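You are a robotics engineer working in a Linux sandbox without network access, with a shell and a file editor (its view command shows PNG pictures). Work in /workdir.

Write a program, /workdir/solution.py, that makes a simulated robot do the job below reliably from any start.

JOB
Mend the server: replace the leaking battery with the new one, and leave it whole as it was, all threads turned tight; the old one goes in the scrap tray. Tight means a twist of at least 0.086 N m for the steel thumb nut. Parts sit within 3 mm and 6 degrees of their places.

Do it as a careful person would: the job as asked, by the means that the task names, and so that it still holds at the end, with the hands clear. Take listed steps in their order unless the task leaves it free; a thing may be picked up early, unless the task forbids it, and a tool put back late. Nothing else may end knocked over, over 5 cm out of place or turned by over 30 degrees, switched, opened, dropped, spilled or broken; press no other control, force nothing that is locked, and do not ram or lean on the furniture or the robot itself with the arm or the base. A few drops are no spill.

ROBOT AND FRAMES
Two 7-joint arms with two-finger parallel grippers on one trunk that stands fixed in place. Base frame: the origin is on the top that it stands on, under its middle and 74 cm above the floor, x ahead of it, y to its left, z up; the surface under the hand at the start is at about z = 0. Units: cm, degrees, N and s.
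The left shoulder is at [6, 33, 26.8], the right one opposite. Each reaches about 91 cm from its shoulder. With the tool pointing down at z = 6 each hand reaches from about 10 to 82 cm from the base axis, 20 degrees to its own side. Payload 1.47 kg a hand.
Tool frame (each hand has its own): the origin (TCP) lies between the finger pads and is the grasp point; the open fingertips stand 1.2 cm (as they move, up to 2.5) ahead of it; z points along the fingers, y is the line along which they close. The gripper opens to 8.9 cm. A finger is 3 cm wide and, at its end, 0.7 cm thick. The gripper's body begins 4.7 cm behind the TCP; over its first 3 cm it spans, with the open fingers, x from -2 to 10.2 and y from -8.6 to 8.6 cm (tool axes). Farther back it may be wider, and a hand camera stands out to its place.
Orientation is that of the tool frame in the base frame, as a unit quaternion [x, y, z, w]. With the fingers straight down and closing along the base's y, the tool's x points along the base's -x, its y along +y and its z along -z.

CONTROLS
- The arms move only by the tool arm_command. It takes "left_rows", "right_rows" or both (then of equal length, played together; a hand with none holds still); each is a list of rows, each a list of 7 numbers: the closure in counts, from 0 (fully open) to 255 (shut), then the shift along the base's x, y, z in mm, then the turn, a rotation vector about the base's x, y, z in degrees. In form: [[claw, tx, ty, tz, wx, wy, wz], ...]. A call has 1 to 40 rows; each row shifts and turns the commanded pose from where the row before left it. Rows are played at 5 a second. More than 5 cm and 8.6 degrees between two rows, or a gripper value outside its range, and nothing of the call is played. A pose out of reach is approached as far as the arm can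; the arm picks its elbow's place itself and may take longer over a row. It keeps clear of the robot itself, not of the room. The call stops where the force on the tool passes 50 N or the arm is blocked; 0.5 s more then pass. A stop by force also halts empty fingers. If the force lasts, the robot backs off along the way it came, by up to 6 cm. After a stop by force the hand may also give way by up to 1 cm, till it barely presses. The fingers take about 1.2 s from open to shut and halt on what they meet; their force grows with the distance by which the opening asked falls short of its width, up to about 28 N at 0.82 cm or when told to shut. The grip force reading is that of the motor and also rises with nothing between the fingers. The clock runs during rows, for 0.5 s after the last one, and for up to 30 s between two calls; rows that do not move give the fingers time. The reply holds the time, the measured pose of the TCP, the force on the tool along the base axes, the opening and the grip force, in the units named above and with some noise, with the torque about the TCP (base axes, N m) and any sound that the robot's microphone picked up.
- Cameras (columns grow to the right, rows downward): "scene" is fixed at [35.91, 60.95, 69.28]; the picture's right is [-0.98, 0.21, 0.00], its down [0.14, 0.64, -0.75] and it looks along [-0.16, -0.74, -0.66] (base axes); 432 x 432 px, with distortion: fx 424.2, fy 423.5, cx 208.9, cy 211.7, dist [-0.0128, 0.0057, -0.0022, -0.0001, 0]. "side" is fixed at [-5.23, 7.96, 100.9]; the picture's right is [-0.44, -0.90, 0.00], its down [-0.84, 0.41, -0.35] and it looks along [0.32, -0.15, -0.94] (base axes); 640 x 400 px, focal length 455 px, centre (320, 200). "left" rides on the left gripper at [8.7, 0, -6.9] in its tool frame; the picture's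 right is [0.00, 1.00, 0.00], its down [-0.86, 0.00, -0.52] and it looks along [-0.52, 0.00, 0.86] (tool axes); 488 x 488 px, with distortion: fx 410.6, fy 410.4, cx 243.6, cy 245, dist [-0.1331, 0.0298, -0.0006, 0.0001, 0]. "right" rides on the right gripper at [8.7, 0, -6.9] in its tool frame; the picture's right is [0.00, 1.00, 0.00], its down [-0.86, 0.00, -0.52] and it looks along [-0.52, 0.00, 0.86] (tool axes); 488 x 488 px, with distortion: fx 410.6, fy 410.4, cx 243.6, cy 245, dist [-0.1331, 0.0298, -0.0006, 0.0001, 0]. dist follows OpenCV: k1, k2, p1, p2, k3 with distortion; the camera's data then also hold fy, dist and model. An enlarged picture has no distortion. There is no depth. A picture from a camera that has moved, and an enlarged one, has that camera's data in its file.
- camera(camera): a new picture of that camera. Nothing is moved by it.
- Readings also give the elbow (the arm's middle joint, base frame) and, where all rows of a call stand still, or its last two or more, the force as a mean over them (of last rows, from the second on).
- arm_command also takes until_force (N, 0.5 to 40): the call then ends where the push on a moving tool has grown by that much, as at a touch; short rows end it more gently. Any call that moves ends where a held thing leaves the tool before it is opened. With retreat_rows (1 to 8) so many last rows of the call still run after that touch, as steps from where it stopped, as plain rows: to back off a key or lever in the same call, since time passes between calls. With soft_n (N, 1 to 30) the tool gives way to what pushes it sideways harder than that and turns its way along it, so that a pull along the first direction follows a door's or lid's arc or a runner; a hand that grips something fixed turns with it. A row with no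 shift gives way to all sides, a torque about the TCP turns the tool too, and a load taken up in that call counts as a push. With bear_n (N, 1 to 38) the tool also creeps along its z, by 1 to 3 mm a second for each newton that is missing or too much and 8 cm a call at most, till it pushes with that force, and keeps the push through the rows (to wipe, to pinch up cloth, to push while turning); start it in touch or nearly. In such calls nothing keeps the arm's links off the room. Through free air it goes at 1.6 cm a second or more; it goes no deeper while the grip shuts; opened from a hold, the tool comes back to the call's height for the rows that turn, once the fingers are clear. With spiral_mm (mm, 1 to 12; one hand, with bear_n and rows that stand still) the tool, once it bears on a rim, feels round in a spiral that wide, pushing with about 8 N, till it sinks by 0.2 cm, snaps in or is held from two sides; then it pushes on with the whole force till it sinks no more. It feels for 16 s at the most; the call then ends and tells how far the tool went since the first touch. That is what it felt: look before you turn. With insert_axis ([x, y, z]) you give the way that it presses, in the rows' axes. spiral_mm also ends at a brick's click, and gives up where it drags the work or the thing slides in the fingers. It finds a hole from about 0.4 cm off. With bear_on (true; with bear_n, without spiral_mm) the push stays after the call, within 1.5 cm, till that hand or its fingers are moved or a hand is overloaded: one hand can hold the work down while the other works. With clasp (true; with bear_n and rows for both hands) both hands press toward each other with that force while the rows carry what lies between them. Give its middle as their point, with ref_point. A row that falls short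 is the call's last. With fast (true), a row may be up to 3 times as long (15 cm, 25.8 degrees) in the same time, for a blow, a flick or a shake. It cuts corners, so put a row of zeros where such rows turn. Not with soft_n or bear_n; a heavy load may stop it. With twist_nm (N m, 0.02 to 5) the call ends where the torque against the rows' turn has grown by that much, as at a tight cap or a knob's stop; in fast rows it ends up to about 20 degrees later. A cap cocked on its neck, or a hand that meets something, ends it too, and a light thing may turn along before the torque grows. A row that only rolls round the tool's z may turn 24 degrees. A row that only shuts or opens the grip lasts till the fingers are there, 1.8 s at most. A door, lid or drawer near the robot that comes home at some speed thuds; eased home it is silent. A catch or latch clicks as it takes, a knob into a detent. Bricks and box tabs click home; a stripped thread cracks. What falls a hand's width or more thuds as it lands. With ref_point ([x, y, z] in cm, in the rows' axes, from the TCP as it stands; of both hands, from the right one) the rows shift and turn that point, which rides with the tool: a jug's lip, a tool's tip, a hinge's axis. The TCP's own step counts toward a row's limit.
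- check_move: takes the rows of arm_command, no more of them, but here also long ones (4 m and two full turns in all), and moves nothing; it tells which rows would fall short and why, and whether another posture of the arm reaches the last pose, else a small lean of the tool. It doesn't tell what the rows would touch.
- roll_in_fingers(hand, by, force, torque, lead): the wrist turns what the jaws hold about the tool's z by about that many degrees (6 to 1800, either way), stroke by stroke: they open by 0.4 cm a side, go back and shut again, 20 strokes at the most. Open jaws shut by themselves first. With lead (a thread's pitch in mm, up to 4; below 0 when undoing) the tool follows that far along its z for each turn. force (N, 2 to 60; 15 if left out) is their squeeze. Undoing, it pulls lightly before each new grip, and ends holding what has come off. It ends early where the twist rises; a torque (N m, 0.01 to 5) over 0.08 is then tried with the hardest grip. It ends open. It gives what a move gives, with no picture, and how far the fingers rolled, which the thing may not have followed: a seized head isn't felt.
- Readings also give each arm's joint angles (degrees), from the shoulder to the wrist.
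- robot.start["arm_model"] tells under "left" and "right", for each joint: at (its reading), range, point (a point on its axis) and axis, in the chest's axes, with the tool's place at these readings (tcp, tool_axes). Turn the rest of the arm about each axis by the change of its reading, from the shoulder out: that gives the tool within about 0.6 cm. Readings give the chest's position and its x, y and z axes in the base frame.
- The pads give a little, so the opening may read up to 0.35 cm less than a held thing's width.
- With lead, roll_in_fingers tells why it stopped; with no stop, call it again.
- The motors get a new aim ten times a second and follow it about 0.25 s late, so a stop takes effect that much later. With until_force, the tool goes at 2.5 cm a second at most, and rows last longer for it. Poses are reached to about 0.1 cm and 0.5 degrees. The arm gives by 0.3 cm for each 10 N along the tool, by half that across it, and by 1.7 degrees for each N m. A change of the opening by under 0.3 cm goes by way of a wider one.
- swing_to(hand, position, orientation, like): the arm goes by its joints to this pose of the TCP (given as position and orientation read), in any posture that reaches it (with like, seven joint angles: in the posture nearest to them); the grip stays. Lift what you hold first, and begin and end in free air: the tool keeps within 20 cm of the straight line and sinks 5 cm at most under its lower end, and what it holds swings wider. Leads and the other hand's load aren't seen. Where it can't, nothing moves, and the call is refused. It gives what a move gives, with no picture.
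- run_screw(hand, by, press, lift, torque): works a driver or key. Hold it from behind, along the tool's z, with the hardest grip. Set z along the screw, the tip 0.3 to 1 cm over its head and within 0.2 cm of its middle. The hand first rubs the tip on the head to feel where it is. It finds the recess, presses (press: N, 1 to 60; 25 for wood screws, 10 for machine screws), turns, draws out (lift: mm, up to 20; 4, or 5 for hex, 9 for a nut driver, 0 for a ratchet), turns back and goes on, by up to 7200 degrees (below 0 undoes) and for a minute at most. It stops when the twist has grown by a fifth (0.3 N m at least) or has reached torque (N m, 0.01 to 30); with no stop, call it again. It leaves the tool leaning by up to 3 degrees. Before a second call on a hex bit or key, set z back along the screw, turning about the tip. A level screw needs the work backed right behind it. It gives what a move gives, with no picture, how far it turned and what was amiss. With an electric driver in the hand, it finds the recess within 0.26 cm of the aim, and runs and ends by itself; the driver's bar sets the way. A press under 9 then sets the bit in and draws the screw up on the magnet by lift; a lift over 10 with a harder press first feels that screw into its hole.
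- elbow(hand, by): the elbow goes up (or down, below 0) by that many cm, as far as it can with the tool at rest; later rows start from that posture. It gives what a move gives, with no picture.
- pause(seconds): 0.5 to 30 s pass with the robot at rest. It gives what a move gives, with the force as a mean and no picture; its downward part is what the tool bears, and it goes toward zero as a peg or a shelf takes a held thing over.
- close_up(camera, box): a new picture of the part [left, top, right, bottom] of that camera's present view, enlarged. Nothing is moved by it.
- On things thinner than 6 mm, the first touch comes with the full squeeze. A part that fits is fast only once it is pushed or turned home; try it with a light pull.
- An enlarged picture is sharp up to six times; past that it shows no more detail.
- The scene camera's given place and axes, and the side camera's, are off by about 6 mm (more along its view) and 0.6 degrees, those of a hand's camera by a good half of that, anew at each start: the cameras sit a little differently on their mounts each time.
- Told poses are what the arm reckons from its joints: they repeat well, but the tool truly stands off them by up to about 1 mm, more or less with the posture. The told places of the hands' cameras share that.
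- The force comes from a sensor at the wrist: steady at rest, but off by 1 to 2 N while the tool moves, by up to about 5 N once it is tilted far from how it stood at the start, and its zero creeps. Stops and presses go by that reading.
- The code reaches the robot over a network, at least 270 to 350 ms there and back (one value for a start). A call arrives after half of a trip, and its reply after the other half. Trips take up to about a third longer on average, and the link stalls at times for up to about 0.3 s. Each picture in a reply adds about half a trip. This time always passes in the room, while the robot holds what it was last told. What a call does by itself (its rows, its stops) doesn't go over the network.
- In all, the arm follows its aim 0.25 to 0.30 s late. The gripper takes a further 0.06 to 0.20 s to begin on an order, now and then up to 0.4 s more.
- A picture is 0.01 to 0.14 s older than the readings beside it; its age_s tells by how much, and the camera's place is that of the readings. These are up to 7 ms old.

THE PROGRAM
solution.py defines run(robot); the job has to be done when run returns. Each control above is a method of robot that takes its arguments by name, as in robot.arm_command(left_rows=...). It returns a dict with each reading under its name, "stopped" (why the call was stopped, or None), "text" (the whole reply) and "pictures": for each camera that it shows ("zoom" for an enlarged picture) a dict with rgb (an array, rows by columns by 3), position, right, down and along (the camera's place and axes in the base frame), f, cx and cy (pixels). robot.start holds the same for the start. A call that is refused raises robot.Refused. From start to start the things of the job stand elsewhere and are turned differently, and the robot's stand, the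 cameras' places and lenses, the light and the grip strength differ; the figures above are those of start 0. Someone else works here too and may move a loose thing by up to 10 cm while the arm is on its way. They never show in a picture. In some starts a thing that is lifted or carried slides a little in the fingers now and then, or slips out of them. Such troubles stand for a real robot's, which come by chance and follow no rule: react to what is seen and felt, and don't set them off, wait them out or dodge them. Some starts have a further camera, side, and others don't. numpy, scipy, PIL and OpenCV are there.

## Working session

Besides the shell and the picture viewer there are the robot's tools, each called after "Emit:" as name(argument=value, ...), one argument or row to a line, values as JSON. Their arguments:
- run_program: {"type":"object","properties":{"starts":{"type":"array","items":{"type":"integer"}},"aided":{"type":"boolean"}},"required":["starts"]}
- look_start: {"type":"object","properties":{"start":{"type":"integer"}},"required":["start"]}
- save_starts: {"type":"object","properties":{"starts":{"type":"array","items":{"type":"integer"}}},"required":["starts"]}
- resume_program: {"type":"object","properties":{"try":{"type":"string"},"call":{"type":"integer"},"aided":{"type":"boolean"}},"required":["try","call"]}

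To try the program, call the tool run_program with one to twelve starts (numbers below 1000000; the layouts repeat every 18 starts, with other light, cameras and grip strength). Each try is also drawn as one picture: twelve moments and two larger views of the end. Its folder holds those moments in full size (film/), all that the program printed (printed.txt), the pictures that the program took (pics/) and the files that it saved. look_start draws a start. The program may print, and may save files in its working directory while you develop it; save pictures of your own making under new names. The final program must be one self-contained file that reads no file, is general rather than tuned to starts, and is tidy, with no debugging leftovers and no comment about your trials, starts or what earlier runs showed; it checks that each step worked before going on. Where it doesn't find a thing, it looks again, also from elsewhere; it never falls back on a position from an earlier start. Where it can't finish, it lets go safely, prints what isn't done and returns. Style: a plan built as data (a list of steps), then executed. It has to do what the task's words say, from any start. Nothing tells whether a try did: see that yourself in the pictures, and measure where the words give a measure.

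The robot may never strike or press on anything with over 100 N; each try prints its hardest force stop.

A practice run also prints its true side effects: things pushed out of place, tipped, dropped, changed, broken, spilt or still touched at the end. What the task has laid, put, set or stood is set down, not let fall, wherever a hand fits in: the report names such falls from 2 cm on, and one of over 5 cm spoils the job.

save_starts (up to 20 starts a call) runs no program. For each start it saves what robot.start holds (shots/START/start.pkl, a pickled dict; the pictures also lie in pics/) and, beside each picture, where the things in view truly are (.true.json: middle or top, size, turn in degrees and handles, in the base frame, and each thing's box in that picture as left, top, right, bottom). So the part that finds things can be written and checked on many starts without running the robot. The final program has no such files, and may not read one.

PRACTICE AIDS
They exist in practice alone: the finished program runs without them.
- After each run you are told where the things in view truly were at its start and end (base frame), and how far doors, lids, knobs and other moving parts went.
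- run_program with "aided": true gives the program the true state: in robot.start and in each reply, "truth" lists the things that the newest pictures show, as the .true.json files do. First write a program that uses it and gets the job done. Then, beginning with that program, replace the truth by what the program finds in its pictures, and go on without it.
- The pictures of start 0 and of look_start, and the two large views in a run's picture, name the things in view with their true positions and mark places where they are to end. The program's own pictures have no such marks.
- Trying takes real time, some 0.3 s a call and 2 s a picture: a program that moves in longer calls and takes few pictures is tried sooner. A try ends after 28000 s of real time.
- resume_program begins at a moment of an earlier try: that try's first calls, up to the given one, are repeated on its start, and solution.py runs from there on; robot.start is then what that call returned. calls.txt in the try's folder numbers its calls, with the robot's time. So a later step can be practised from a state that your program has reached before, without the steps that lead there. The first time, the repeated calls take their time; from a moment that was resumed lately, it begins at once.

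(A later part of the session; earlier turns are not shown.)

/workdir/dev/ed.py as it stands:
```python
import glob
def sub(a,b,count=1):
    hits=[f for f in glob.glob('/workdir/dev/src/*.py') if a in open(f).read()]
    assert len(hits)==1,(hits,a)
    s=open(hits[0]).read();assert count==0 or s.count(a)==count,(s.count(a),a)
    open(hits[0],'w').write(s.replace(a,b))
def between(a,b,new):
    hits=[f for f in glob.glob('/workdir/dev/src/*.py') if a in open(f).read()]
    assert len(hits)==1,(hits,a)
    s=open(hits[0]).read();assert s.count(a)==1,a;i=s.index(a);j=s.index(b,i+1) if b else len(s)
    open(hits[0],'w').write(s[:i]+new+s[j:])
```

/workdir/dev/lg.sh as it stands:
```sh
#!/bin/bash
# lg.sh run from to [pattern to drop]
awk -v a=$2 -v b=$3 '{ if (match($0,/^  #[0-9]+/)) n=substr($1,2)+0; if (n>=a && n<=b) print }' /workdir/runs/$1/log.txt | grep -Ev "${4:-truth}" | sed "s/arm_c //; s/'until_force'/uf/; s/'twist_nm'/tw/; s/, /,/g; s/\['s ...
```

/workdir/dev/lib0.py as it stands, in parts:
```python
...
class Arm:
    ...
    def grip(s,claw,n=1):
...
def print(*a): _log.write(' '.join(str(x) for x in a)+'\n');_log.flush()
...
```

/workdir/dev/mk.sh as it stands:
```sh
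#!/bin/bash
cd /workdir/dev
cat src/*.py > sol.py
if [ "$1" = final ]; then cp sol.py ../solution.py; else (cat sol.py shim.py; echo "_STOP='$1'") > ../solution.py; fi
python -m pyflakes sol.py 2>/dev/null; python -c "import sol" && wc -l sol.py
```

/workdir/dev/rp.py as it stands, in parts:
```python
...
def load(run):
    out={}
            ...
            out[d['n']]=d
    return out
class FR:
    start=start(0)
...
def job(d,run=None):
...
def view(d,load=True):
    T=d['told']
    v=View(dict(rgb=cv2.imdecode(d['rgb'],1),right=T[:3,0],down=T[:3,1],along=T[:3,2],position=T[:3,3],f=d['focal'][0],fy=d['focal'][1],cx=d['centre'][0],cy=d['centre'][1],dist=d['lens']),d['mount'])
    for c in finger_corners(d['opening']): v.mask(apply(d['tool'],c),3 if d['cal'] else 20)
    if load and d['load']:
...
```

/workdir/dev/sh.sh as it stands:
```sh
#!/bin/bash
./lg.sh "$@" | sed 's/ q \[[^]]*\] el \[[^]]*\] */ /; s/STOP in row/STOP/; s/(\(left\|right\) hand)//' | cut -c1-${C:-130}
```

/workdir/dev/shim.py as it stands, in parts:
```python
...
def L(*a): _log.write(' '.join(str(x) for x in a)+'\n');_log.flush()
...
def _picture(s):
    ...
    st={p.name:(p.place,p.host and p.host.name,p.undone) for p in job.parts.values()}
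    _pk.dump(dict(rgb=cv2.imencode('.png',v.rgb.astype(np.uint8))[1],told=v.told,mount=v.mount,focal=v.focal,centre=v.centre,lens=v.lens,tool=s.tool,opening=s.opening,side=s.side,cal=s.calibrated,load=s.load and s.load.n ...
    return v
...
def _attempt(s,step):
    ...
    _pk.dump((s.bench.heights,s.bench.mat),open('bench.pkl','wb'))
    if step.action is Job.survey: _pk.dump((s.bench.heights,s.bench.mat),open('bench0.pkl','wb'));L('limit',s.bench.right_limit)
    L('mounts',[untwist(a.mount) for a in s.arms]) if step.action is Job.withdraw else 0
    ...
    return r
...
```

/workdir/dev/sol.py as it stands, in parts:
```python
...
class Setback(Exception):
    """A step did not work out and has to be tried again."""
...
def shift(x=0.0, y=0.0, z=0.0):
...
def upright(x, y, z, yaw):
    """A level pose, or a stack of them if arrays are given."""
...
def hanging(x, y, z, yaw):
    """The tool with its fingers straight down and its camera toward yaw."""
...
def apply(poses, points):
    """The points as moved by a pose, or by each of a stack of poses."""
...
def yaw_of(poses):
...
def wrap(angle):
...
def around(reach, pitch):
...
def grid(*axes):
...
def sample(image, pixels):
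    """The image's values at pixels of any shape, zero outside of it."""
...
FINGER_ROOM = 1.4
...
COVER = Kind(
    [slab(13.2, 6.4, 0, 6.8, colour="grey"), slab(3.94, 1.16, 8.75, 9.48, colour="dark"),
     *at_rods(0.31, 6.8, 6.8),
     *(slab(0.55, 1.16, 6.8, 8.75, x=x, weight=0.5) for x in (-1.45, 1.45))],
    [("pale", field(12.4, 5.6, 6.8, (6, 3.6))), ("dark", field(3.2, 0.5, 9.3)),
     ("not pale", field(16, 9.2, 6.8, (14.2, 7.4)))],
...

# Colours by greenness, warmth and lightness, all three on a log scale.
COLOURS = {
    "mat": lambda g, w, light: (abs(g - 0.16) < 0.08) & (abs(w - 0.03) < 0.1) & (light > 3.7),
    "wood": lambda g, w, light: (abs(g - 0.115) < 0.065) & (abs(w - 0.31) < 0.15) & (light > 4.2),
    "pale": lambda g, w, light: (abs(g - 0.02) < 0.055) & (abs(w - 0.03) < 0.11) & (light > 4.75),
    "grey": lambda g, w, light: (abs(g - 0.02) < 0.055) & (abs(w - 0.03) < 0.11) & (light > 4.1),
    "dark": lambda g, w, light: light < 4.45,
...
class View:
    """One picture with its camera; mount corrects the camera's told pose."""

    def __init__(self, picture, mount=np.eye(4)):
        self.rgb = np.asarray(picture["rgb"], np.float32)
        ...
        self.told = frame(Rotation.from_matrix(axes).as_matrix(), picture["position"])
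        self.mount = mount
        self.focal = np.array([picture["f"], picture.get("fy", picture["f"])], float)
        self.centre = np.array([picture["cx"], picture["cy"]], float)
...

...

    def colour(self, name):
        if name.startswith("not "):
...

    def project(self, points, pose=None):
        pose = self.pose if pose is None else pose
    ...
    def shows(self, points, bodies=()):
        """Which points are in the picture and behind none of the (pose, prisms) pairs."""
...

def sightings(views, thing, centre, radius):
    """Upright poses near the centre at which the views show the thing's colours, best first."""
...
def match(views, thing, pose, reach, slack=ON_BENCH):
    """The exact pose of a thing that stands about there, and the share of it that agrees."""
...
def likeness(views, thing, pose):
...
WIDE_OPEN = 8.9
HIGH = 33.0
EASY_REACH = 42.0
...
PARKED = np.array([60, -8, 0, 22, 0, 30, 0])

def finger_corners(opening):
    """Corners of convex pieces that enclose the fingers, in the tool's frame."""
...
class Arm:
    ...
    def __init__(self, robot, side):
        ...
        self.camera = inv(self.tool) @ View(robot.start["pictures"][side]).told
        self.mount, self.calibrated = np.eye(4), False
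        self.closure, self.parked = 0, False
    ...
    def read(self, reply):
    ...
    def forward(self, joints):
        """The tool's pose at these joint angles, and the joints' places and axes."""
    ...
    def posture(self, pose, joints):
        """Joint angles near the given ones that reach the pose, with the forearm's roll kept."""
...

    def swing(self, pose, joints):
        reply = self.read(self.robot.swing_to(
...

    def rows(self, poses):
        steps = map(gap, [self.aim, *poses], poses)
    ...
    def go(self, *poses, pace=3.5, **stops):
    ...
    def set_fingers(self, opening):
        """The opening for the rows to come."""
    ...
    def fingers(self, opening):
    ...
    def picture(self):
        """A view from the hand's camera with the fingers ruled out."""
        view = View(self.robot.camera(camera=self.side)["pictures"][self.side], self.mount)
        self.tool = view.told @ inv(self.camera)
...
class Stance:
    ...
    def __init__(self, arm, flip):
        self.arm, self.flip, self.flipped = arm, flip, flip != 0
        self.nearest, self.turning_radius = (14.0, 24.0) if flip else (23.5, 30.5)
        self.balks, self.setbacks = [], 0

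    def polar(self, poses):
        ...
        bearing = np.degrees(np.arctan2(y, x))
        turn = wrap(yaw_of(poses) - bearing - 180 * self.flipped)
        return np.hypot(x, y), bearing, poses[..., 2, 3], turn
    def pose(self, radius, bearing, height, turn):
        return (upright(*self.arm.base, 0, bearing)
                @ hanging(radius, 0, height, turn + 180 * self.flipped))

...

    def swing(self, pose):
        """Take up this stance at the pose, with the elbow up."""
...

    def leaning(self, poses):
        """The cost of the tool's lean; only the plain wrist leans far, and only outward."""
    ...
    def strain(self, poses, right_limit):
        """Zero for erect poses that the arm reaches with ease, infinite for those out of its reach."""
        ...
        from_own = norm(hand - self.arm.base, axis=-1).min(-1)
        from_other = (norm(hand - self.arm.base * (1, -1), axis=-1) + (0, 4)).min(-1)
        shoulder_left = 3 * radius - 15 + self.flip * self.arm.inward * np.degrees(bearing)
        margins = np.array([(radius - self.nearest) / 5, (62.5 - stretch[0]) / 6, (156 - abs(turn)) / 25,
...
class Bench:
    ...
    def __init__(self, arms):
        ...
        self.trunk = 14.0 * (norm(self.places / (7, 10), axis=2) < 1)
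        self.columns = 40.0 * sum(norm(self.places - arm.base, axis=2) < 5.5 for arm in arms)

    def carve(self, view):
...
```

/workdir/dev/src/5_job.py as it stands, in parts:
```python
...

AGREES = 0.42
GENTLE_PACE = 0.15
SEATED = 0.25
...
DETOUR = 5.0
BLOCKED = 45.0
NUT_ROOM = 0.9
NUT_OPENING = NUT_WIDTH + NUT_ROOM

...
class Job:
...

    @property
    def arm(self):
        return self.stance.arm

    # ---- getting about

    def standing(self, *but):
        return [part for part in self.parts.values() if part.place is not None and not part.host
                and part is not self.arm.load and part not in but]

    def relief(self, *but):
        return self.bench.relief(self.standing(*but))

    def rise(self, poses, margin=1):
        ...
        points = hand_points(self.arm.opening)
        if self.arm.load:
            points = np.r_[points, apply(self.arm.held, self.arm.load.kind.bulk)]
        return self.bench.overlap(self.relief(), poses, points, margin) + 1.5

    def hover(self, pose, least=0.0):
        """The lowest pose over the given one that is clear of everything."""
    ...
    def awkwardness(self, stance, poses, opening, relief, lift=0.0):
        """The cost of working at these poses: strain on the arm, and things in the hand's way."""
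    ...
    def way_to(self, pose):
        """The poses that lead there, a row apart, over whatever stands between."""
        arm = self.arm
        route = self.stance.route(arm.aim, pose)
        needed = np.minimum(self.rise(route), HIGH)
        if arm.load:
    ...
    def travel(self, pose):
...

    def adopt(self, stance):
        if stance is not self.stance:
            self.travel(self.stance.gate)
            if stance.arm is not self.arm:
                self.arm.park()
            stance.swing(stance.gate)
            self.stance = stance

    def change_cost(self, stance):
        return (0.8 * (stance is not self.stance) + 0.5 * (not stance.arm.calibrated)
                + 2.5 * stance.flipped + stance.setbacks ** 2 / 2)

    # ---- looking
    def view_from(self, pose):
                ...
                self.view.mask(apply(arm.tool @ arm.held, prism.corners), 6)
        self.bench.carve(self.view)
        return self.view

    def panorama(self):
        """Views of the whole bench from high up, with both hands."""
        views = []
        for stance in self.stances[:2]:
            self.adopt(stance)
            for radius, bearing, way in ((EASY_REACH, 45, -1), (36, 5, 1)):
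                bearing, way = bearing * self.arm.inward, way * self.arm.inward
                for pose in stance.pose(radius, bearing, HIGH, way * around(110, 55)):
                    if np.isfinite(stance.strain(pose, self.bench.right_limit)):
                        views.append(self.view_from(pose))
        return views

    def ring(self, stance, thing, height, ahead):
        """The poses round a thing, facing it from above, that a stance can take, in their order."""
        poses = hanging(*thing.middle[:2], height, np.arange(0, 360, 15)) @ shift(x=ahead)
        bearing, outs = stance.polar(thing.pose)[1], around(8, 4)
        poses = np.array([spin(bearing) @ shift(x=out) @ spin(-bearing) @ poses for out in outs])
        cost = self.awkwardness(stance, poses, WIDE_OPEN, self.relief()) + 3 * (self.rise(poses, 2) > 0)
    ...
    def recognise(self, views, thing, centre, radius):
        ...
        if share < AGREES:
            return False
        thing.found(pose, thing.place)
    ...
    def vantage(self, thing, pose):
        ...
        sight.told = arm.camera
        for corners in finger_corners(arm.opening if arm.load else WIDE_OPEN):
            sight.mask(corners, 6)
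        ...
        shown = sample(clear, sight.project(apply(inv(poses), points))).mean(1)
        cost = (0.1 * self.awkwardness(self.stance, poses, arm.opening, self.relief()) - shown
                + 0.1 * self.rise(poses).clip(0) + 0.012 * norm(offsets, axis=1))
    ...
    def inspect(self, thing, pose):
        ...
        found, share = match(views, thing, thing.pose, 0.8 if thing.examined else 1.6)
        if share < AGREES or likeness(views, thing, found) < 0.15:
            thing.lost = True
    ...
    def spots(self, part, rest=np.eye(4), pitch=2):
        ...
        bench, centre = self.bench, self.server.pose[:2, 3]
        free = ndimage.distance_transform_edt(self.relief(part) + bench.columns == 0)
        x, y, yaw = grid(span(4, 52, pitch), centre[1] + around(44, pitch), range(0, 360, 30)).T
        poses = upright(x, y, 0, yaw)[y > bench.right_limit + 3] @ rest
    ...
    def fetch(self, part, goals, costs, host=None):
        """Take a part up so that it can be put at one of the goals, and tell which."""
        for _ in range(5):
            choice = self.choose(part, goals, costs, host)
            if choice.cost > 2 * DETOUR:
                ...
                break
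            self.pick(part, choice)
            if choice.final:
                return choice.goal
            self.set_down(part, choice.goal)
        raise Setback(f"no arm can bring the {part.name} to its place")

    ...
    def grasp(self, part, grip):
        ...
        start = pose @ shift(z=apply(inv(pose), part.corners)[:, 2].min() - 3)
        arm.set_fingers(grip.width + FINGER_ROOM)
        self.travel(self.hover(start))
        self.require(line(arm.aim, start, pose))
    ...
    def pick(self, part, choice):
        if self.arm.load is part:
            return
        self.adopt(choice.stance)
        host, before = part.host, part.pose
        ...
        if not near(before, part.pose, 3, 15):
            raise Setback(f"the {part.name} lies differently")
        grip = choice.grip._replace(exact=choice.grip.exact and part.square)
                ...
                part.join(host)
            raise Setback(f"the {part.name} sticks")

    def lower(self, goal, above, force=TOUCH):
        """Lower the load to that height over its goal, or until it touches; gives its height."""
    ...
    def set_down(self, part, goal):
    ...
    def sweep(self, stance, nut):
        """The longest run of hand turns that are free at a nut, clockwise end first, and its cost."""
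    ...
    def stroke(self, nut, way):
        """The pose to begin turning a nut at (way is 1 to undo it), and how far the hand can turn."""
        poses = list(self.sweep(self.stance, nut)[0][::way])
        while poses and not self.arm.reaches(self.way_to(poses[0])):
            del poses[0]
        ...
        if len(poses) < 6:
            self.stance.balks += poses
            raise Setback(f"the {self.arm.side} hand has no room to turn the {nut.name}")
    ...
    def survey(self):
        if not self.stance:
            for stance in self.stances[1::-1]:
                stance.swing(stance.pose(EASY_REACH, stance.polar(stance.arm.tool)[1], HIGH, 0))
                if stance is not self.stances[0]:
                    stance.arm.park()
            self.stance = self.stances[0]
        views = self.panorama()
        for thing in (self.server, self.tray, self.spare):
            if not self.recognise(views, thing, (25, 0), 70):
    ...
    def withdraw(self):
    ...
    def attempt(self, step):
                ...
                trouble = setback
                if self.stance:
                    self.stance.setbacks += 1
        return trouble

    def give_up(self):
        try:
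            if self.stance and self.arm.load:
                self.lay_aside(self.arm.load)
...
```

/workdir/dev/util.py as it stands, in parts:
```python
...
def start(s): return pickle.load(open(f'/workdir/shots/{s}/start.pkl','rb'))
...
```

```bash
cd /workdir/dev; W=420 ./lg.sh 025_start47 252 292 'truth|colour_share|= fit|calibrate' | sed 's/ F \[[^]]*\] Tz [-0-9.]*//' | cut -c1-210; echo; W=420 ./lg.sh 025_start33 334 348 'truth|colour_share|= fit|calibrate' | sed 's/ F \[[^]]*\] Tz [-0-9.]*//'| cut -c1-300
```

```text
  #253 t511 r 2  <26.02 -6.25 12.44 y-149.9 T179.8> w 1.21 q [118,60,-96,130,-118,-75,-40] el [-1,-9,42]  
  #254 t513 r 2  <26.02 -6.25 12.44 y-149.9 T179.8> w 1.21 q [118,60,-96,130,-118,-75,-40] el [-1,-9,42]  
  #255 t514 r 2  <26.02 -6.36 12.50 y-149.9 T179.8> w 1.21 q [118,59,-97,130,-118,-75,-40] el [-1,-9,42]  
  #256 t515 r 1  <26.02 -6.36 12.50 y-149.9 T179.8> w 1.21 q [118,59,-97,130,-118,-75,-40] el [-1,-9,42]  
  #257 t519 r 21 {uf: 3.0} <25.98 -6.34 10.28 y-149.9 T179.8> w 1.21 q [118,60,-93,131,-116,-73,-41] el [-1,-8,42] STOP in row 18 (right hand): the force on the tool changed by as much as was asked; the command
 = lower <26.00 -6.29 0.00 y-150.0 t0.0,0.0> -0.90 -> -0.04 
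  #258 t521 r 1  <25.97 -6.34 10.28 y-149.9 T179.8> w 2.69 q [118,60,-93,131,-116,-73,-41] el [-1,-8,42]  
  #259 t522 r 2  <25.93 -6.31 13.49 y-149.9 T179.8> w 2.69 q [119,58,-98,129,-120,-76,-39] el [-1,-9,43]  
== STEP lay the drive board aside call 259
 = choose drive board -> 4.86 rightF G2.2E <40.00 -24.32 0.00 y-120.0 t0.0,0.0> True 
 > adopt rightF
 > inspect server <21.57 -36.32 8.98 y-95.1 T180.0>
  #261 t528 r 20  <21.50 -36.27 12.65 y-95.5 T179.6> w 8.81 q [111,33,-141,159,-154,-51,-136] el [5,-20,54]  
 > grasp drive board G2.2E
  #263 CHECK right hand would fall short: row 3 (row 3: the arm would meet the robot's body; short by 3.1 cm and 0.0 degrees; another posture of the arm reaches the last pose)
!! SETBACK the right arm cannot reach there
 > recover
  #264 t530 r 1  <21.52 -36.28 12.66 y-95.5 T179.7> w 8.81 q [111,33,-140,159,-154,-51,-136] el [5,-20,54]  
  #265 t533 r 4  <21.54 -36.31 18.90 y-95.5 T179.7> w 8.81 q [87,56,-137,156,-144,-75,-160] el [11,-11,46]  ["right hand out of reach,approached as far as the arm can: row 3 (row 3: the arm would meet the robot
!! SETBACK the right arm did not get there
 > recover
  #266 t534 r 1  <21.54 -36.31 18.90 y-95.5 T179.7> w 8.81 q [87,56,-137,156,-144,-75,-160] el [11,-11,47]  
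  #267 t535 r 2  <21.57 -36.30 25.02 y-95.5 T179.8> w 8.81 q [87,56,-143,147,-150,-84,-158] el [10,-11,47]  
 = choose drive board -> 5.09 rightF G2.2E <14.00 -18.29 0.00 y150.0 t0.0,0.0> True 
 > adopt rightF
  #269 t541 r 21  <32.22 -6.77 33.03 y-135.0 T179.9> w 8.81 q [105,38,-98,93,-142,-92,-38] el [7,-15,50]  
  #270 swing_to REFUSED it found no way there; nothing moved {'hand': 'right','position': [32.16295090390226,-6.8370490960977435,33.0],'like': [-7.0196237450142585,16.3146348809092,66.11543272091467,90.30950080
 > recover
  #271 t542 r 1  <32.22 -6.78 33.02 y-135.0 T179.9> w 8.81 q [105,38,-98,93,-142,-92,-38] el [7,-15,50]  
  #272 t544 r 2  <32.22 -6.78 33.02 y-135.0 T179.9> w 8.81 q [105,38,-98,93,-142,-92,-38] el [7,-15,50]  
 = choose drive board -> 5.09 rightF G2.2E <14.00 -18.29 0.00 y150.0 t0.0,0.0> True 
 > adopt rightF
  #274 t546 r 5  <32.22 -6.78 33.02 y-135.0 T179.9> w 8.81 q [105,38,-98,93,-142,-92,-38] el [7,-15,50]  
  #275 swing_to REFUSED it found no way there; nothing moved {'hand': 'right','position': [32.16295090390226,-6.8370490960977435,33.0],'like': [-7.0196237450142585,16.3146348809092,66.11543272091467,90.30950080
 > recover
  #276 t547 r 1  <32.22 -6.78 33.02 y-135.0 T179.9> w 8.81 q [105,38,-98,93,-142,-92,-38] el [7,-15,50]  
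  #277 t549 r 2  <32.22 -6.78 33.02 y-135.0 T179.9> w 8.81 q [105,38,-98,93,-142,-92,-38] el [7,-15,50]  
 = choose drive board -> 5.09 rightF G2.2E <14.00 -18.29 0.00 y150.0 t0.0,0.0> True 
 > adopt rightF
  #279 t551 r 5  <32.22 -6.78 33.02 y-135.0 T179.9> w 8.81 q [105,38,-98,93,-142,-92,-38] el [7,-15,50]  
  #280 t558 swing r 0  <32.14 -6.84 32.99 y-135.1 T179.9> w 8.81 q [-6,16,65,90,166,-83,14] el [17,-29,54]  
 > inspect server <21.55 -36.30 8.91 y-95.2 T179.9>
  #281 CHECK right hand would fall short: row 18 (row 18: the arm would meet the robot's body; short by 2.0 cm and 0.0 degrees; another posture of the arm reaches the last pose)
!! SETBACK the right arm cannot reach there
 > recover
  #282 t560 r 1  <32.15 -6.84 32.98 y-135.0 T179.9> w 8.81 q [-6,16,65,90,166,-83,14] el [17,-29,54]  
  #283 t561 r 2  <32.15 -6.84 32.98 y-135.0 T179.9> w 8.81 q [-6,16,65,90,166,-83,14] el [17,-29,54]  
 = choose drive board -> 4.79 rightF G2.2E <14.00 -18.29 0.00 y150.0 t0.0,0.0> True 
 > adopt rightF
 > inspect server <21.55 -36.30 8.91 y-95.2 T179.9>
  #284 CHECK right hand would fall short: row 20 (row 20: the arm would meet the robot's body; short by 0.8 cm and 0.0 degrees; another posture of the arm reaches the last pose)
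!! SETBACK the right arm cannot reach there
 > recover
  #285 t563 r 1  <32.15 -6.84 32.98 y-135.0 T179.9> w 8.81 q [-6,16,65,90,166,-83,14] el [17,-29,54]  
  #286 t564 r 2  <32.15 -6.84 32.98 y-135.0 T179.9> w 8.81 q [-6,16,65,90,166,-83,14] el [17,-29,54]  
 = choose drive board -> 6.29 rightF G2.2E <14.00 -18.29 0.00 y150.0 t0.0,0.0> True 
 > adopt rightF
 > inspect server <21.55 -36.30 8.91 y-95.2 T179.9>
  #288 t569 r 17  <29.56 -37.01 25.07 y-95.1 T179.7> w 8.81 q [-96,51,126,135,141,-84,-36] el [8,-54,48]  
 > grasp drive board G2.2E
  #291 t574 r 7  <21.70 -36.33 25.00 y-95.2 T179.7> w 3.6 q [-146,39,155,144,164,-73,-66] el [-5,-43,53]  

  #334 t649 r 5  <14.91 -51.99 6.64 y152.2 T180.0> w 8.84 q [28,21,-106,154,-146,-37,-80] el [16,-33,55]  
== STEP put in the new battery call 335
 = choose new battery -> inf None None None False 
 = choose new battery -> 13.11 rightF G7.0 <28.00 -41.45 0.00 y120.0 t0.0,0.0> False (3.1s)
 > adopt rightF
 > inspect new battery <21.79 -36.54 2.04 y-104.1 T180.0>
  #337 t658 r 19  <26.38 -34.55 7.61 y-104.1 T179.9> w 8.84 q [96,20,-113,154,-149,-38,-120] el [10,-24,55]  
!! SETBACK the new battery lies differently
 > recover
  #339 t660 r 1  <26.38 -34.55 7.61 y-104.1 T179.7> w 8.84 q [96,20,-114,154,-149,-38,-120] el [10,-24,55]  
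  #340 t661 r 2  <26.38 -34.55 7.61 y-104.1 T179.7> w 8.84 q [96,20,-114,154,-149,-38,-120] el [10,-24,55]  
 = choose new battery -> inf None None None False 
 = choose new battery -> 13.70 rightF G7.0 <28.00 -41.45 0.00 y-60.0 t0.0,0.0> False (3.1s)
 > adopt rightF
 > inspect new battery <21.27 -37.07 2.00 y-105.9 T180.0>
  #342 t667 r 5  <25.92 -35.24 7.63 y-105.5 T179.7> w 8.84 q [96,20,-116,155,-149,-38,-120] el [10,-24,55]  
 > grasp new battery G7.0
  #344 CHECK right hand would fall short: row 4 (row 4: the arm would meet the robot's body; short by 0.4 cm and 0.0 degrees; no clear posture reaches the last pose from here; it does with the tool turned by [-7.0,13.0,0.0] degrees about the base axes)
!! SETBACK the right arm cannot reach there
 > recover
  #345 t669 r 1  <25.93 -35.24 7.63 y-105.5 T179.7> w 8.84 q [96,20,-116,155,-149,-38,-120] el [10,-24,55]  
  #346 t670 r 2  <25.93 -35.24 7.63 y-105.5 T179.7> w 8.84 q [96,20,-116,155,-149,-38,-120] el [10,-24,55]  
 = choose new battery -> inf None None None False 
 = choose new battery -> 14.09 rightF G7.0 <28.00 -41.45 0.00 y-60.0 t0.0,0.0> False (3.4s)
 > adopt rightF
  #348 t679 r 22  <32.23 -6.83 33.03 y-135.0 T179.6> w 8.84 q [104,39,-98,93,-142,-93,-38] el [7,-14,50]  
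```

View /workdir/runs/025_start47/film.png

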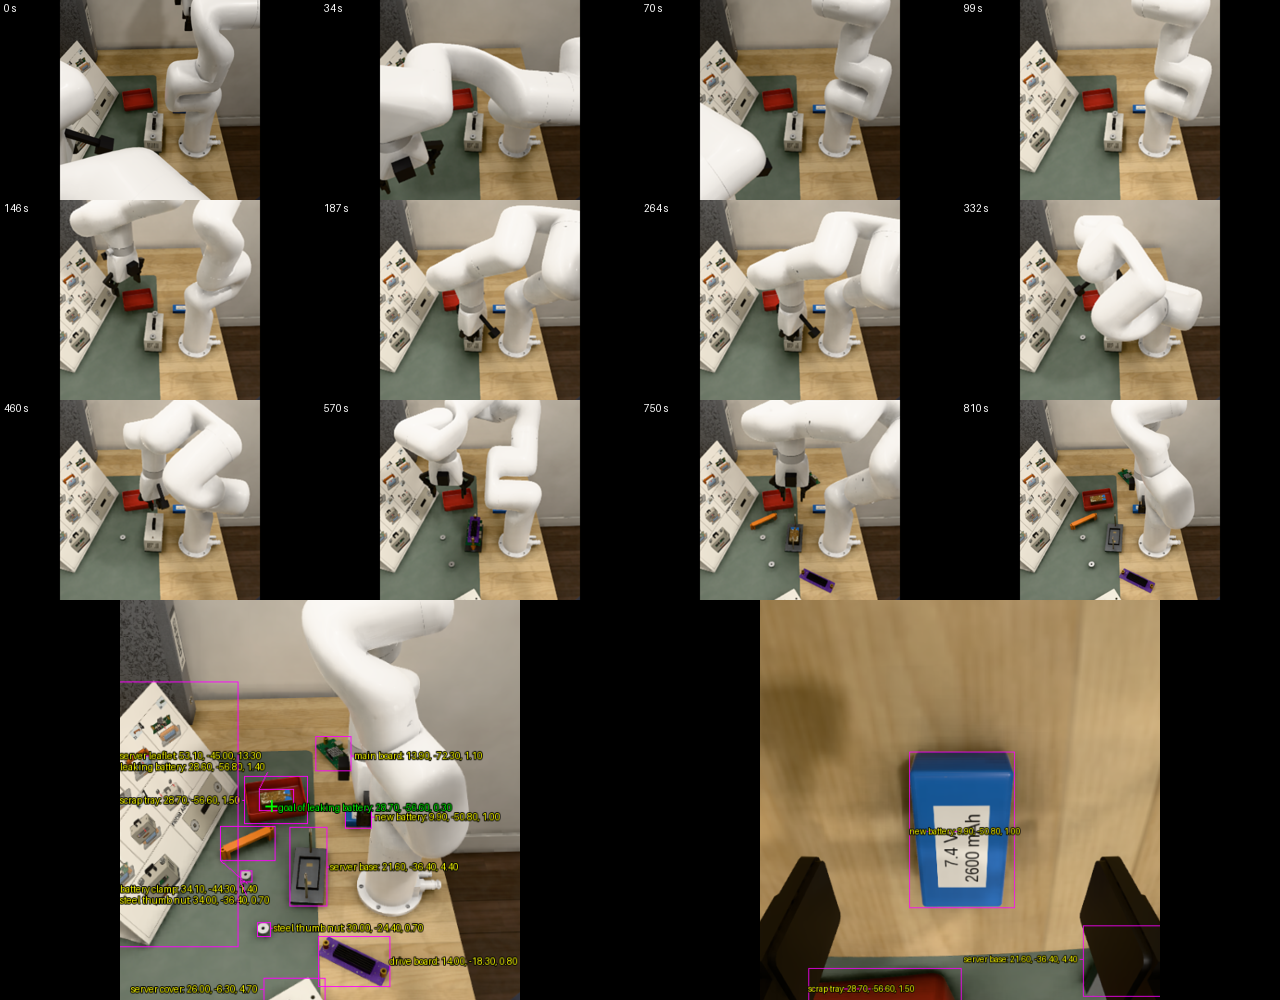

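```bash
cd /workdir/dev; cat > t23.py <<'E'
import glob,re,numpy as np
from util import *
np.set_printoptions(precision=0,suppress=True,linewidth=200)
print(start(0)['arm_model']['right']['range'])
R=[]
for r in glob.glob('../runs/0[12]*_*/log.txt'):
    for l in open(r):
        m=re.match(r'  #\d+ t\d+ (arm_c|swing) (\w) .*?<(\S+) (\S+) (\S+) y(\S+) T(\S+)>.* q \[(.*?)\] el \[(.*?)\]',l)
        if m and float(m[7])>175:
            q=list(map(float,m[8].split(',')));x,y,z,yaw=map(float,m.group(3,4,5,6));y-=33 if m[2]=='l' else -33;x-=6
            if q[5]<0:
                b=np.degrees(np.arctan2(y,x));t=(yaw-b)%360-180;s=1 if m[2]=='l' else -1
                R.append([s,np.sign(q[4]),np.hypot(x,y),b,z,t,(q[6]*s-t+180)%360-180,*q])
R=np.array(R)
for s in (-1,1):
  for f in (1,-1):
    for lo,hi in ((0,18),(18,22),(22,27),(27,33),(33,40),(40,60)):
        a=R[(R[:,0]==s)&(R[:,1]==f)&(R[:,2]>lo)&(R[:,2]<=hi)]
        if len(a): print(s,f,lo,hi,len(a),'offset',np.percentile(a[:,6],[0,10,50,90,100]),'q5',np.percentile(a[:,11],[0,50,100]),'turn',np.percentile(a[:,5],[0,100]),'corr %.2f'%np.corrcoef(a[:,5],a[:,6])[0,1])
E
python t23.py
```

```text
[[-175.0, 175.0], [-116.0, 118.0], [-175.0, 175.0], [-3.0, 181.0], [-175.0, 175.0], [-95.0, 178.0], [-175.0, 175.0]]
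-1 1 0 18 55 offset [-73. -38. -30. -15.  -8.] q5 [124. 159. 175.] turn [-92.  97.] corr -0.63
-1 1 18 22 40 offset [-74. -72. -39. -34. -30.] q5 [124. 150. 162.] turn [-89.  96.] corr -0.61
-1 1 22 27 7 offset [-65. -61. -45. -26. -26.] q5 [128. 150. 158.] turn [-37. 113.] corr -0.92
-1 1 27 33 13 offset [-69. -69. -67. -28. -26.] q5 [112. 115. 157.] turn [-90.  52.] corr -0.92
-1 1 33 40 52 offset [-38. -33. -15. -14.  -6.] q5 [142. 165. 174.] turn [-97.   0.] corr -0.39
-1 1 40 60 16 offset [-55. -54. -29. -27. -23.] q5 [115. 126. 143.] turn [ 18. 133.] corr 0.79
-1 -1 0 18 236 offset [18. 48. 60. 83. 85.] q5 [-170. -139. -111.] turn [-151.   97.] corr -0.88
-1 -1 18 22 87 offset [23. 29. 39. 70. 78.] q5 [-163. -150. -124.] turn [-154.  145.] corr -0.76
-1 -1 22 27 32 offset [11. 18. 52. 76. 77.] q5 [-172. -140. -108.] turn [-150.  156.] corr -0.94
-1 -1 27 33 22 offset [44. 45. 63. 66. 67.] q5 [-137. -121. -117.] turn [-84.  56.] corr -0.98
-1 -1 33 40 36 offset [13. 13. 38. 63. 64.] q5 [-167. -142. -116.] turn [-23.  59.] corr -0.54
-1 -1 40 60 13 offset [28. 28. 42. 43. 44.] q5 [-141. -131. -129.] turn [-69. -23.] corr 1.00
1 1 0 18 13 offset [ 7.  9. 33. 33. 33.] q5 [155. 158. 175.] turn [ 86. 132.] corr 0.81
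1 1 18 22 2 offset [17. 18. 21. 24. 25.] q5 [162. 165. 168.] turn [ 86. 139.] corr 1.00
1 1 22 27 1 offset [41. 41. 41. 41. 41.] q5 [145. 145. 145.] turn [-32. -32.] corr nan
1 1 27 33 5 offset [30. 40. 64. 64. 64.] q5 [124. 124. 154.] turn [-115.    5.] corr -1.00
1 1 33 40 25 offset [14. 14. 15. 26. 41.] q5 [140. 165. 166.] turn [-90.  98.] corr -0.23
1 1 40 60 20 offset [17. 17. 25. 32. 34.] q5 [139. 146. 157.] turn [-11. 103.] corr -0.98
1 -1 33 40 4 offset [-14. -14. -14. -14. -14.] q5 [-166. -166. -166.] turn [-0.  0.] corr -1.00
1 -1 40 60 4 offset [-29. -28. -25. -25. -25.] q5 [-148. -138. -129.] turn [-4. 94.] corr -0.72
numpy/lib/_function_base_impl.py:3057: RuntimeWarning: Degrees of freedom <= 0 for slice
  c = cov(x, y, rowvar, dtype=dtype)
numpy/lib/_function_base_impl.py:2914: RuntimeWarning: divide by zero encountered in divide
  c *= np.true_divide(1, fact)
numpy/lib/_function_base_impl.py:2914: RuntimeWarning: invalid value encountered in multiply
  c *= np.true_divide(1, fact)
```

```bash
cd /workdir/dev; grep -A22 "STEP lay the main" ../runs/025_start33/log.txt | grep -E "choose|STEP" | cut -c1-150; n=$(grep "STEP lay the battery clamp" ../runs/025_start33/log.txt | awk '{print $NF}'); W=400 C=150 ./sh.sh 025_start33 $((n-13)) $n 'sightings|colour_share|truth'; python - <<'E'
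from rp import *
D=load('025_start33');d=list(D.values())[-1];J=job(d,'025_start33')
np.set_printoptions(precision=0,linewidth=250)
h=J.bench.heights;print(np.arange(6,30))
for x in range(54,38,-1): print(x,h[x+15,106:130].astype(int))
E
```

```text
== STEP lay the main board aside call 226
 = choose main board -> 4.10 leftN G3.0E <36.00 18.40 0.00 y180.0 t0.0,0.0> True 
  #236 t474 l 6 {uf: 6.0} <23.39 -21.52 6.98 y13.7 T179.6> w 4.37 F [0.1,-0.1,-0.4] Tz 0.01 
  #237 t476 l 1  <23.40 -21.50 6.99 y13.7 T179.7> w 3.0 F [0.4,0.1,-0.1] Tz 0.01 
  #239 t480 l 14 {uf: 5} <23.40 -21.44 13.39 y13.7 T179.7> w 3.0 F [0.2,-0.1,-1.3] Tz 0.01 
 = lifts -> True 
 > set_down main board <36.00 18.40 0.00 y180.0 t0.0,0.0>
 > poise <36.00 18.40 0.00 y180.0 t0.0,0.0> 2.20
  #241 t487 l 26  <36.03 17.57 5.26 y-90.2 T179.7> w 3.0 F [0.1,-0.2,-0.9] Tz 0.01 
 = HOLD main board <-0.83 0.00 3.23 y90.0 T180.0> change [ 0.08  0.    0.15 -0.    3.44 -0.  ] None
  #244 t489 l 2  <36.06 17.44 5.50 y-89.9 T176.5> w 3.0 F [0.3,0.1,-1.3] Tz 0.01 
  #245 t490 l 2  <35.96 17.41 5.55 y-89.9 T176.6> w 3.0 F [0.1,0.3,-1.1] Tz 0.01 
  #246 t492 l 1  <35.97 17.41 5.55 y-89.9 T176.6> w 3.0 F [0.2,0.4,-1.1] Tz 0.01 
  #247 t496 l 21 {uf: 3.0} <36.05 17.43 3.34 y-89.9 T176.4> w 3.0 F [0.3,0.6,-0.4] Tz 0.02 STOP 18 : the force on the tool changed by as much as was a
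 = lower <36.00 18.40 0.00 y180.0 t0.0,0.0> -0.90 -> 0.02 
  #248 t497 l 1  <36.04 17.42 3.34 y-89.9 T176.4> w 4.4 F [0.0,0.3,-0.7] Tz 0.01 
  #249 t499 l 2  <35.97 17.32 6.15 y-89.9 T176.6> w 4.4 F [0.5,0.0,-0.5] Tz 0.0 
== STEP lay the battery clamp aside call 249
 = choose battery clamp -> 2.58 leftN G1.8E <32.00 -21.69 0.00 y-90.0 t0.0,0.0> True 
 > adopt leftN
 > calibrate server
 > inspect server <22.59 -21.69 5.51 y-76.6 T179.9>
[ 6  7  8  9 10 11 12 13 14 15 16 17 18 19 20 21 22 23 24 25 26 27 28 29]
54 [ 0  0  0  0  0  0  0  0  0  0  0  0  0  0  0  0  0  0  0  0  7 10 14 14]
53 [ 0  0  0  0  0  0  0  0  0  0  0  0  0  0  0  0  0  0  0  0  7 10 14 14]
52 [ 0  0  0  0  0  0  0  0  0  2 14  2  2  4  0  0  0  0  0  0  7 10 14 14]
51 [ 0  0  0  0  0  0  0  0 10 14  4  4 14 14  0  0  0  0  0  0  7 10 14 14]
50 [ 0  0  0  0  0  0  0 10 14 14 14  4 18  0  4  0  0  0  0  0  7 10 14 14]
49 [ 0  0  0  0  0  0  0 10 23  7 14 23 18 18 18  0  0  0  0  0  7 10 14 14]
48 [ 0  0  0  0  0  0  0 10 23 14 14 23 18  0  0  0  0  0  0  0  7 10 14 14]
47 [ 0  0  0  0  0  0  0 10 10 14 14 18 18  0  0  0  0  0  0  0  7 10 14 14]
46 [ 0  0  0  0  0  0  0  0 10 14 14 18 18  0  0  0  0  0  0  0  7 10 14 14]
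45 [ 0  0  0  0  0  0  0  0  0  0  0 14  4  0  0  0  0  0  0  0  7 10 14 14]
44 [ 0  0  0  0  0  0  0  0  0  0  0  0  0  0  0  0  0  0  0  0  7 10 14 14]
43 [ 0  0  0  0  0  0  0  0  0  0  0  0  0  0  0  0  0  0  0  0  7 10 14 14]
42 [ 0  0  0  0  0  0  0  0  0  0  0  0  0  0  0  0  0  0  0  0  7 10 14 14]
41 [ 0  0  0  0  0  0  0  0  0  0  0  0  0  0  0  0  0  0  0  0  7 10 14 14]
40 [ 0  0  0  0  0  0  0  0  0  0  0  0  0  0  0  0  0  0  0  0  7 10 14 14]
39 [ 0  0  0  0  0  0  0  0  0  0  0  0  0  0  0  0  0  0  0  0  7 10 14 14]
```

```bash
cd /workdir/dev; python - <<'E'
from rp import *
D=load('025_start33');out=[]
for n,d in D.items():
    v=view(d);u=v.project(np.array([47,17,4.8]))
    if (abs(u-244)<200).all() and len(out)<6:
        u=u.clip(100,387).astype(int);o=v.rgb.copy();m=o.copy();m[v.colour('mat')>0]=(0,255,0);m[v.colour('wood')>0]=(255,128,0)
        out.append(np.vstack([x[u[1]-100:u[1]+100,u[0]-100:u[0]+100] for x in (o,m)]))
cv2.imwrite('../view/a.png',np.hstack(out)[...,::-1])
E
```

```text
[ WARN:0@0.810] global loadsave.cpp:1063 imwrite_ Unsupported depth image for selected encoder is fallbacked to CV_8U.
```

View /workdir/view/a.png

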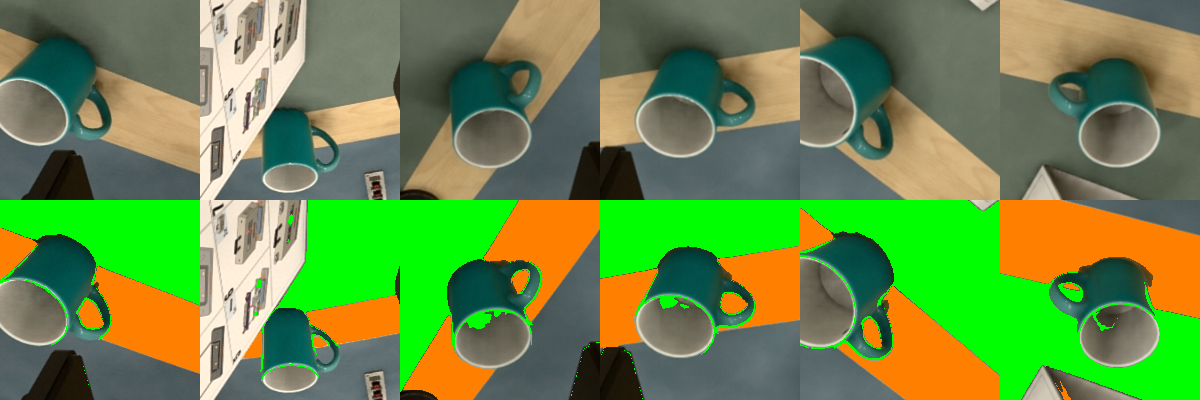

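```bash
cd /workdir/dev; python - <<'E'
from ed import *
# white balance
sub('''# Colours by greenness''','''BENCH_TINTS = np.array([(0.12, 0.03), (0.085, 0.25)])

# Colours by greenness''')
sub('"mat": lambda g, w, light: (abs(g - 0.16) < 0.08) & (abs(w - 0.03) < 0.1)','"mat": lambda g, w, light: (abs(g - 0.16) < 0.085) & (abs(w - 0.03) < 0.09)')
sub('"wood": lambda g, w, light: (abs(g - 0.115) < 0.065)','"wood": lambda g, w, light: (abs(g - 0.11) < 0.065)')
sub('''    """One picture with its camera; mount corrects the camera's told pose."""

    def __init__(self, picture, mount=np.eye(4)):''','''    """One picture with its camera; mount corrects the camera's told pose, and cast its colours."""

    def __init__(self, picture, mount=np.eye(4), cast=(0, 0)):''')
sub("        self.mount = mount\n","        self.mount, self.cast = mount, cast\n")
between('    def colour(self, name):','    def project(','''    @property
    def tints(self):
        """Greenness, warmth and lightness."""
        red, green, blue = cv2.split(np.log(cv2.GaussianBlur(self.rgb, (0, 0), 1.2) + 10))
        return green - (red + blue) / 2, (red - blue) / 2, (red + green + blue) / 3

    def colour(self, name):
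        if name.startswith("not "):
            return 1 - self.colour(name[4:])
        green, warm, light = self.tints
        return COLOURS[name](green - self.cast[0], warm - self.cast[1], light).astype(np.float32)

''')
sub('''def sightings(views''','''def colour_cast(views):
    """How far a camera shows the tints of the mat and the wood off their usual values."""
    casts = around(0.08, 0.005), around(0.16, 0.005)
    tints = np.concatenate([np.dstack(view.tints)[view.clear > 0][::7] for view in views])
    votes = 1
    for usual in BENCH_TINTS:
        counts, _ = np.histogramdd(tints[tints[:, 2] > 4, :2] - usual, casts)
        votes = votes * ndimage.gaussian_filter(counts, 3)
    return grid(*(edges[:-1] + 0.0025 for edges in casts))[votes.argmax()]


def sightings(views''')
sub("self.mount, self.calibrated = np.eye(4), False","self.mount, self.cast, self.calibrated = np.eye(4), None, False")
sub('''[self.side], self.mount)''','''[self.side], self.mount, self.cast)''')
sub('''mount=np.eye(4), cast=(0, 0)):''','''mount=np.eye(4), cast=None):''')
sub('''        self.bench.carve(self.view)
        return self.view
''','''        if arm.cast is not None:
            self.bench.carve(self.view)
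        return self.view
''')
between('    def panorama(self):','    def ring(','''    def panorama(self):
        """Views of the whole bench from high up, with both hands."""
        views = []
        for stance, (radius, bearing, way) in itertools.product(self.stances[:2], LOOKOUTS):
            self.adopt(stance)
            arm = self.arm
            poses = stance.pose(radius, bearing * arm.inward, HIGH, way * arm.inward * around(110, 55))
            fan = [self.view_from(pose) for pose in poses[np.isfinite(stance.strain(poses, self.bench.right_limit))]]
            if arm.cast is None:
                arm.cast = colour_cast(fan)
                for view in fan:
                    view.cast = arm.cast
                    self.bench.carve(view)
            views += fan
        return views

''')
sub("AGREES = 0.42\n","AGREES = 0.38\nLOOKOUTS = [(EASY_REACH, 45, -1), (36, 5, 1)]\n")
sub("likeness(views, thing, found) < 0.15","likeness(views, thing, found) < 0.25")
# postures
between('    def swing(self, pose, joints):','    def rows(self','''    def swing(self, joints, halvings=2):
        """Go by the joints to that posture; in halves, where the robot finds no way there at once."""
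        pose = self.forward(joints)[0]
        try:
            reply = self.read(self.robot.swing_to(
                hand=self.side, position=pose[:3, 3].tolist(), like=[float(angle) for angle in joints],
                orientation=Rotation.from_matrix(pose[:3, :3]).as_quat().tolist()))
        except self.robot.Refused:
            if not halvings:
                raise
            for stage in (self.joints + joints) / 2, joints:
                self.swing(stage, halvings - 1)
            return
        self.aim, self.sightings, self.parked = self.tool, 1, False
        if reply["stopped"]:
            raise Setback(f"the {self.side} arm met something")

    def park(self):
        """Raise the arm out of the other one's way."""
        if not self.parked:
            self.swing(PARKED)
            self.parked = True

''')
between('    def swing(self, pose):','    def leaning(','''    def enter(self):
        """Take up this stance at its gate, with the elbow up."""
        flip = self.flip
        guess = [45 - 15 * flip, 15, 25 * flip, 80, 165 * flip, -85, 0] if flip else [45, 0, 0, 100, 0, 80, 0]
        self.arm.swing(self.arm.posture(self.gate, guess))

''')
sub('''        self.nearest, self.turning_radius = (14.0, 24.0) if flip else (23.5, 30.5)
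''','''        self.nearest, self.turning_radius = (14.0, 24.0) if flip else (23.5, 30.5)
        self.mid_turn = 180 * self.flipped + 35 * flip * arm.inward
''')
sub("turn = wrap(yaw_of(poses) - bearing - 180 * self.flipped)","turn = wrap(yaw_of(poses) - bearing - self.mid_turn)")
sub('''        return (upright(*self.arm.base, 0, bearing)
                @ hanging(radius, 0, height, turn + 180 * self.flipped))''','''        return upright(*self.arm.base, 0, bearing) @ hanging(radius, 0, height, turn + self.mid_turn)''')
sub('''        from_other = (norm(hand - self.arm.base * (1, -1), axis=-1) + (0, 4)).min(-1)
''','''        hand = np.concatenate([hand, (self.arm.base + heading * out[..., None])[..., None, :]], -2)
        from_other = (norm(hand - self.arm.base * (1, -1), axis=-1) + (0, 4, 2.5)).min(-1)
''')
between('    def adopt(self','    def change_cost','''    def adopt(self, stance):
        """Work on in that stance; while the arms change over, there is none."""
        if stance is not self.stance:
            self.withdraw()
            self.stance = None
            for arm in self.arms:
                if arm is not stance.arm:
                    arm.park()
            stance.enter()
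            self.stance = stance

''')
sub('''        self.travel(self.stance.gate)

    # ---- setbacks''','''        if self.stance:
            self.travel(self.stance.gate)

    # ---- setbacks''')
sub("        return self.stance.arm\n","        return self.stance.arm if self.stance else self.arms[0]\n")
between('''        if not self.stance:
            for stance in self.stances[1::-1]:''','        views = self.panorama()\n        for thing in','')
sub('''        if not self.stance:
            return
        if self.arm.load:
            self.arm.go(self.hover(self.arm.aim), pace=1)
        else:
''','''        if self.arm.load:
            self.arm.go(self.hover(self.arm.aim), pace=1)
        elif self.stance:
''')
sub("if self.stance and self.arm.load:","if self.arm.load:")
sub("norm(self.places - arm.base, axis=2) < 5.5","norm(self.places - arm.base, axis=2) < 7.7")
sub('''        arm.set_fingers(grip.width + FINGER_ROOM)
        self.travel(self.hover(start))''','''        arm.fingers(grip.width + FINGER_ROOM)
        self.travel(self.hover(start))''')
sub('''        arm = self.arm
        offsets = grid((0, -3''','''        arm = self.arm
        opening = arm.opening if arm.load else WIDE_OPEN
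        offsets = grid((0, -3''')
sub("finger_corners(arm.opening if arm.load else WIDE_OPEN)","finger_corners(opening)")
sub("self.awkwardness(self.stance, poses, arm.opening, self.relief()) - shown","self.awkwardness(self.stance, poses, opening, self.relief()) - shown")
sub('''        poses = list(self.sweep(self.stance, nut)[0][::way])
''','''        sweep = self.sweep(self.stance, nut)[0]
        poses = list(sweep[::way])
''')
sub("self.stance.balks += poses","self.stance.balks += list(sweep)")
sub('''        free = ndimage.distance_transform_edt(self.relief(part) + bench.columns == 0)
''','''        free = np.minimum(ndimage.distance_transform_edt(self.relief(part) + bench.columns == 0),
                          ndimage.distance_transform_edt(bench.heights < 7) - OVERHANG)
''')
sub("BLOCKED = 45.0\n","BLOCKED = 45.0\nOVERHANG = 2.5\n")
sub('''        for _ in range(5):
            choice = self.choose''','''        for _ in range(8):
            choice = self.choose''')
sub('''            self.pick(part, choice)
            if choice.final:
                return choice.goal
            self.set_down(part, choice.goal)
''','''            if self.arm.load is part or self.pick(part, choice):
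                if choice.final:
                    return choice.goal
                self.set_down(part, choice.goal)
''')
sub('''        if self.arm.load is part:
            return
        self.adopt(choice.stance)''','''        """Take a part up as chosen; False if, seen from close by, it lies differently."""
        self.adopt(choice.stance)''')
sub('''            raise Setback(f"the {part.name} lies differently")''','''            return False''')
sub('''            raise Setback(f"the {part.name} sticks")
''','''            raise Setback(f"the {part.name} sticks")
        return True
''')
s=open('shim.py').read().replace("mount=v.mount,","mount=v.mount,cast=v.cast,").replace("L('limit',s.bench.right_limit)","L('limit',s.bench.right_limit,'casts',[a.cast for a in s.arms])");open('shim.py','w').write(s)
s=open('rp.py').read().replace(",d['mount'])\n",",d['mount'],(0,0) if d.get('cast') is None else d['cast'])\n").replace("    return out\nclass FR","    casts={d['side']:d.get('cast') for d in out.values()}\n    for d in out.values(): d['cast']=casts[d['side']]\n    return out\nclass FR");open('rp.py','w').write(s)
E
./mk.sh ""; cat > t20.py <<'E'
from rp import *
import glob,os
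seen=set();rows=[]
for r in sorted(glob.glob('../runs/02[0-5]_*'),reverse=True):
    s=r.split('_')[-1]
    if s in seen or not os.path.exists(r+'/views.pkl'): continue
    D=load(r.split('/')[-1]);ds=list(D.values())
    pl=[d['parts']['server'][0] for d in ds if d['parts']['server'][0] is not None]
    if not pl: continue
    seen.add(s)
    for side in ('left','right'):
        vs=[view(d) for d in ds if d['side']==side and not d['cal'] and 'cover' in d['stack']];c=colour_cast(vs[:5]);C=[]
        for v in vs:
            pts=apply(pl[0]@shift(z=1),COVER.patches[0][1]);pts=pts[v.shows(pts)];C.append(sample(np.dstack(v.tints),v.project(pts)))
        C=np.concatenate(C)
        if len(C): rows.append([int(s[5:]),*c,*(np.median(C,0)[:2]-c)])
rows=np.array(rows);np.set_printoptions(precision=3);print(rows.mean(0),rows.std(0),rows.min(0),rows.max(0),sep='\n')
E
python t20.py
```

```text
1947 sol.py
[32.593 -0.004  0.006  0.022  0.053]
[11.895  0.017  0.045  0.006  0.009]
[ 7.    -0.033 -0.092  0.009  0.032]
[52.     0.068  0.122  0.033  0.072]
```

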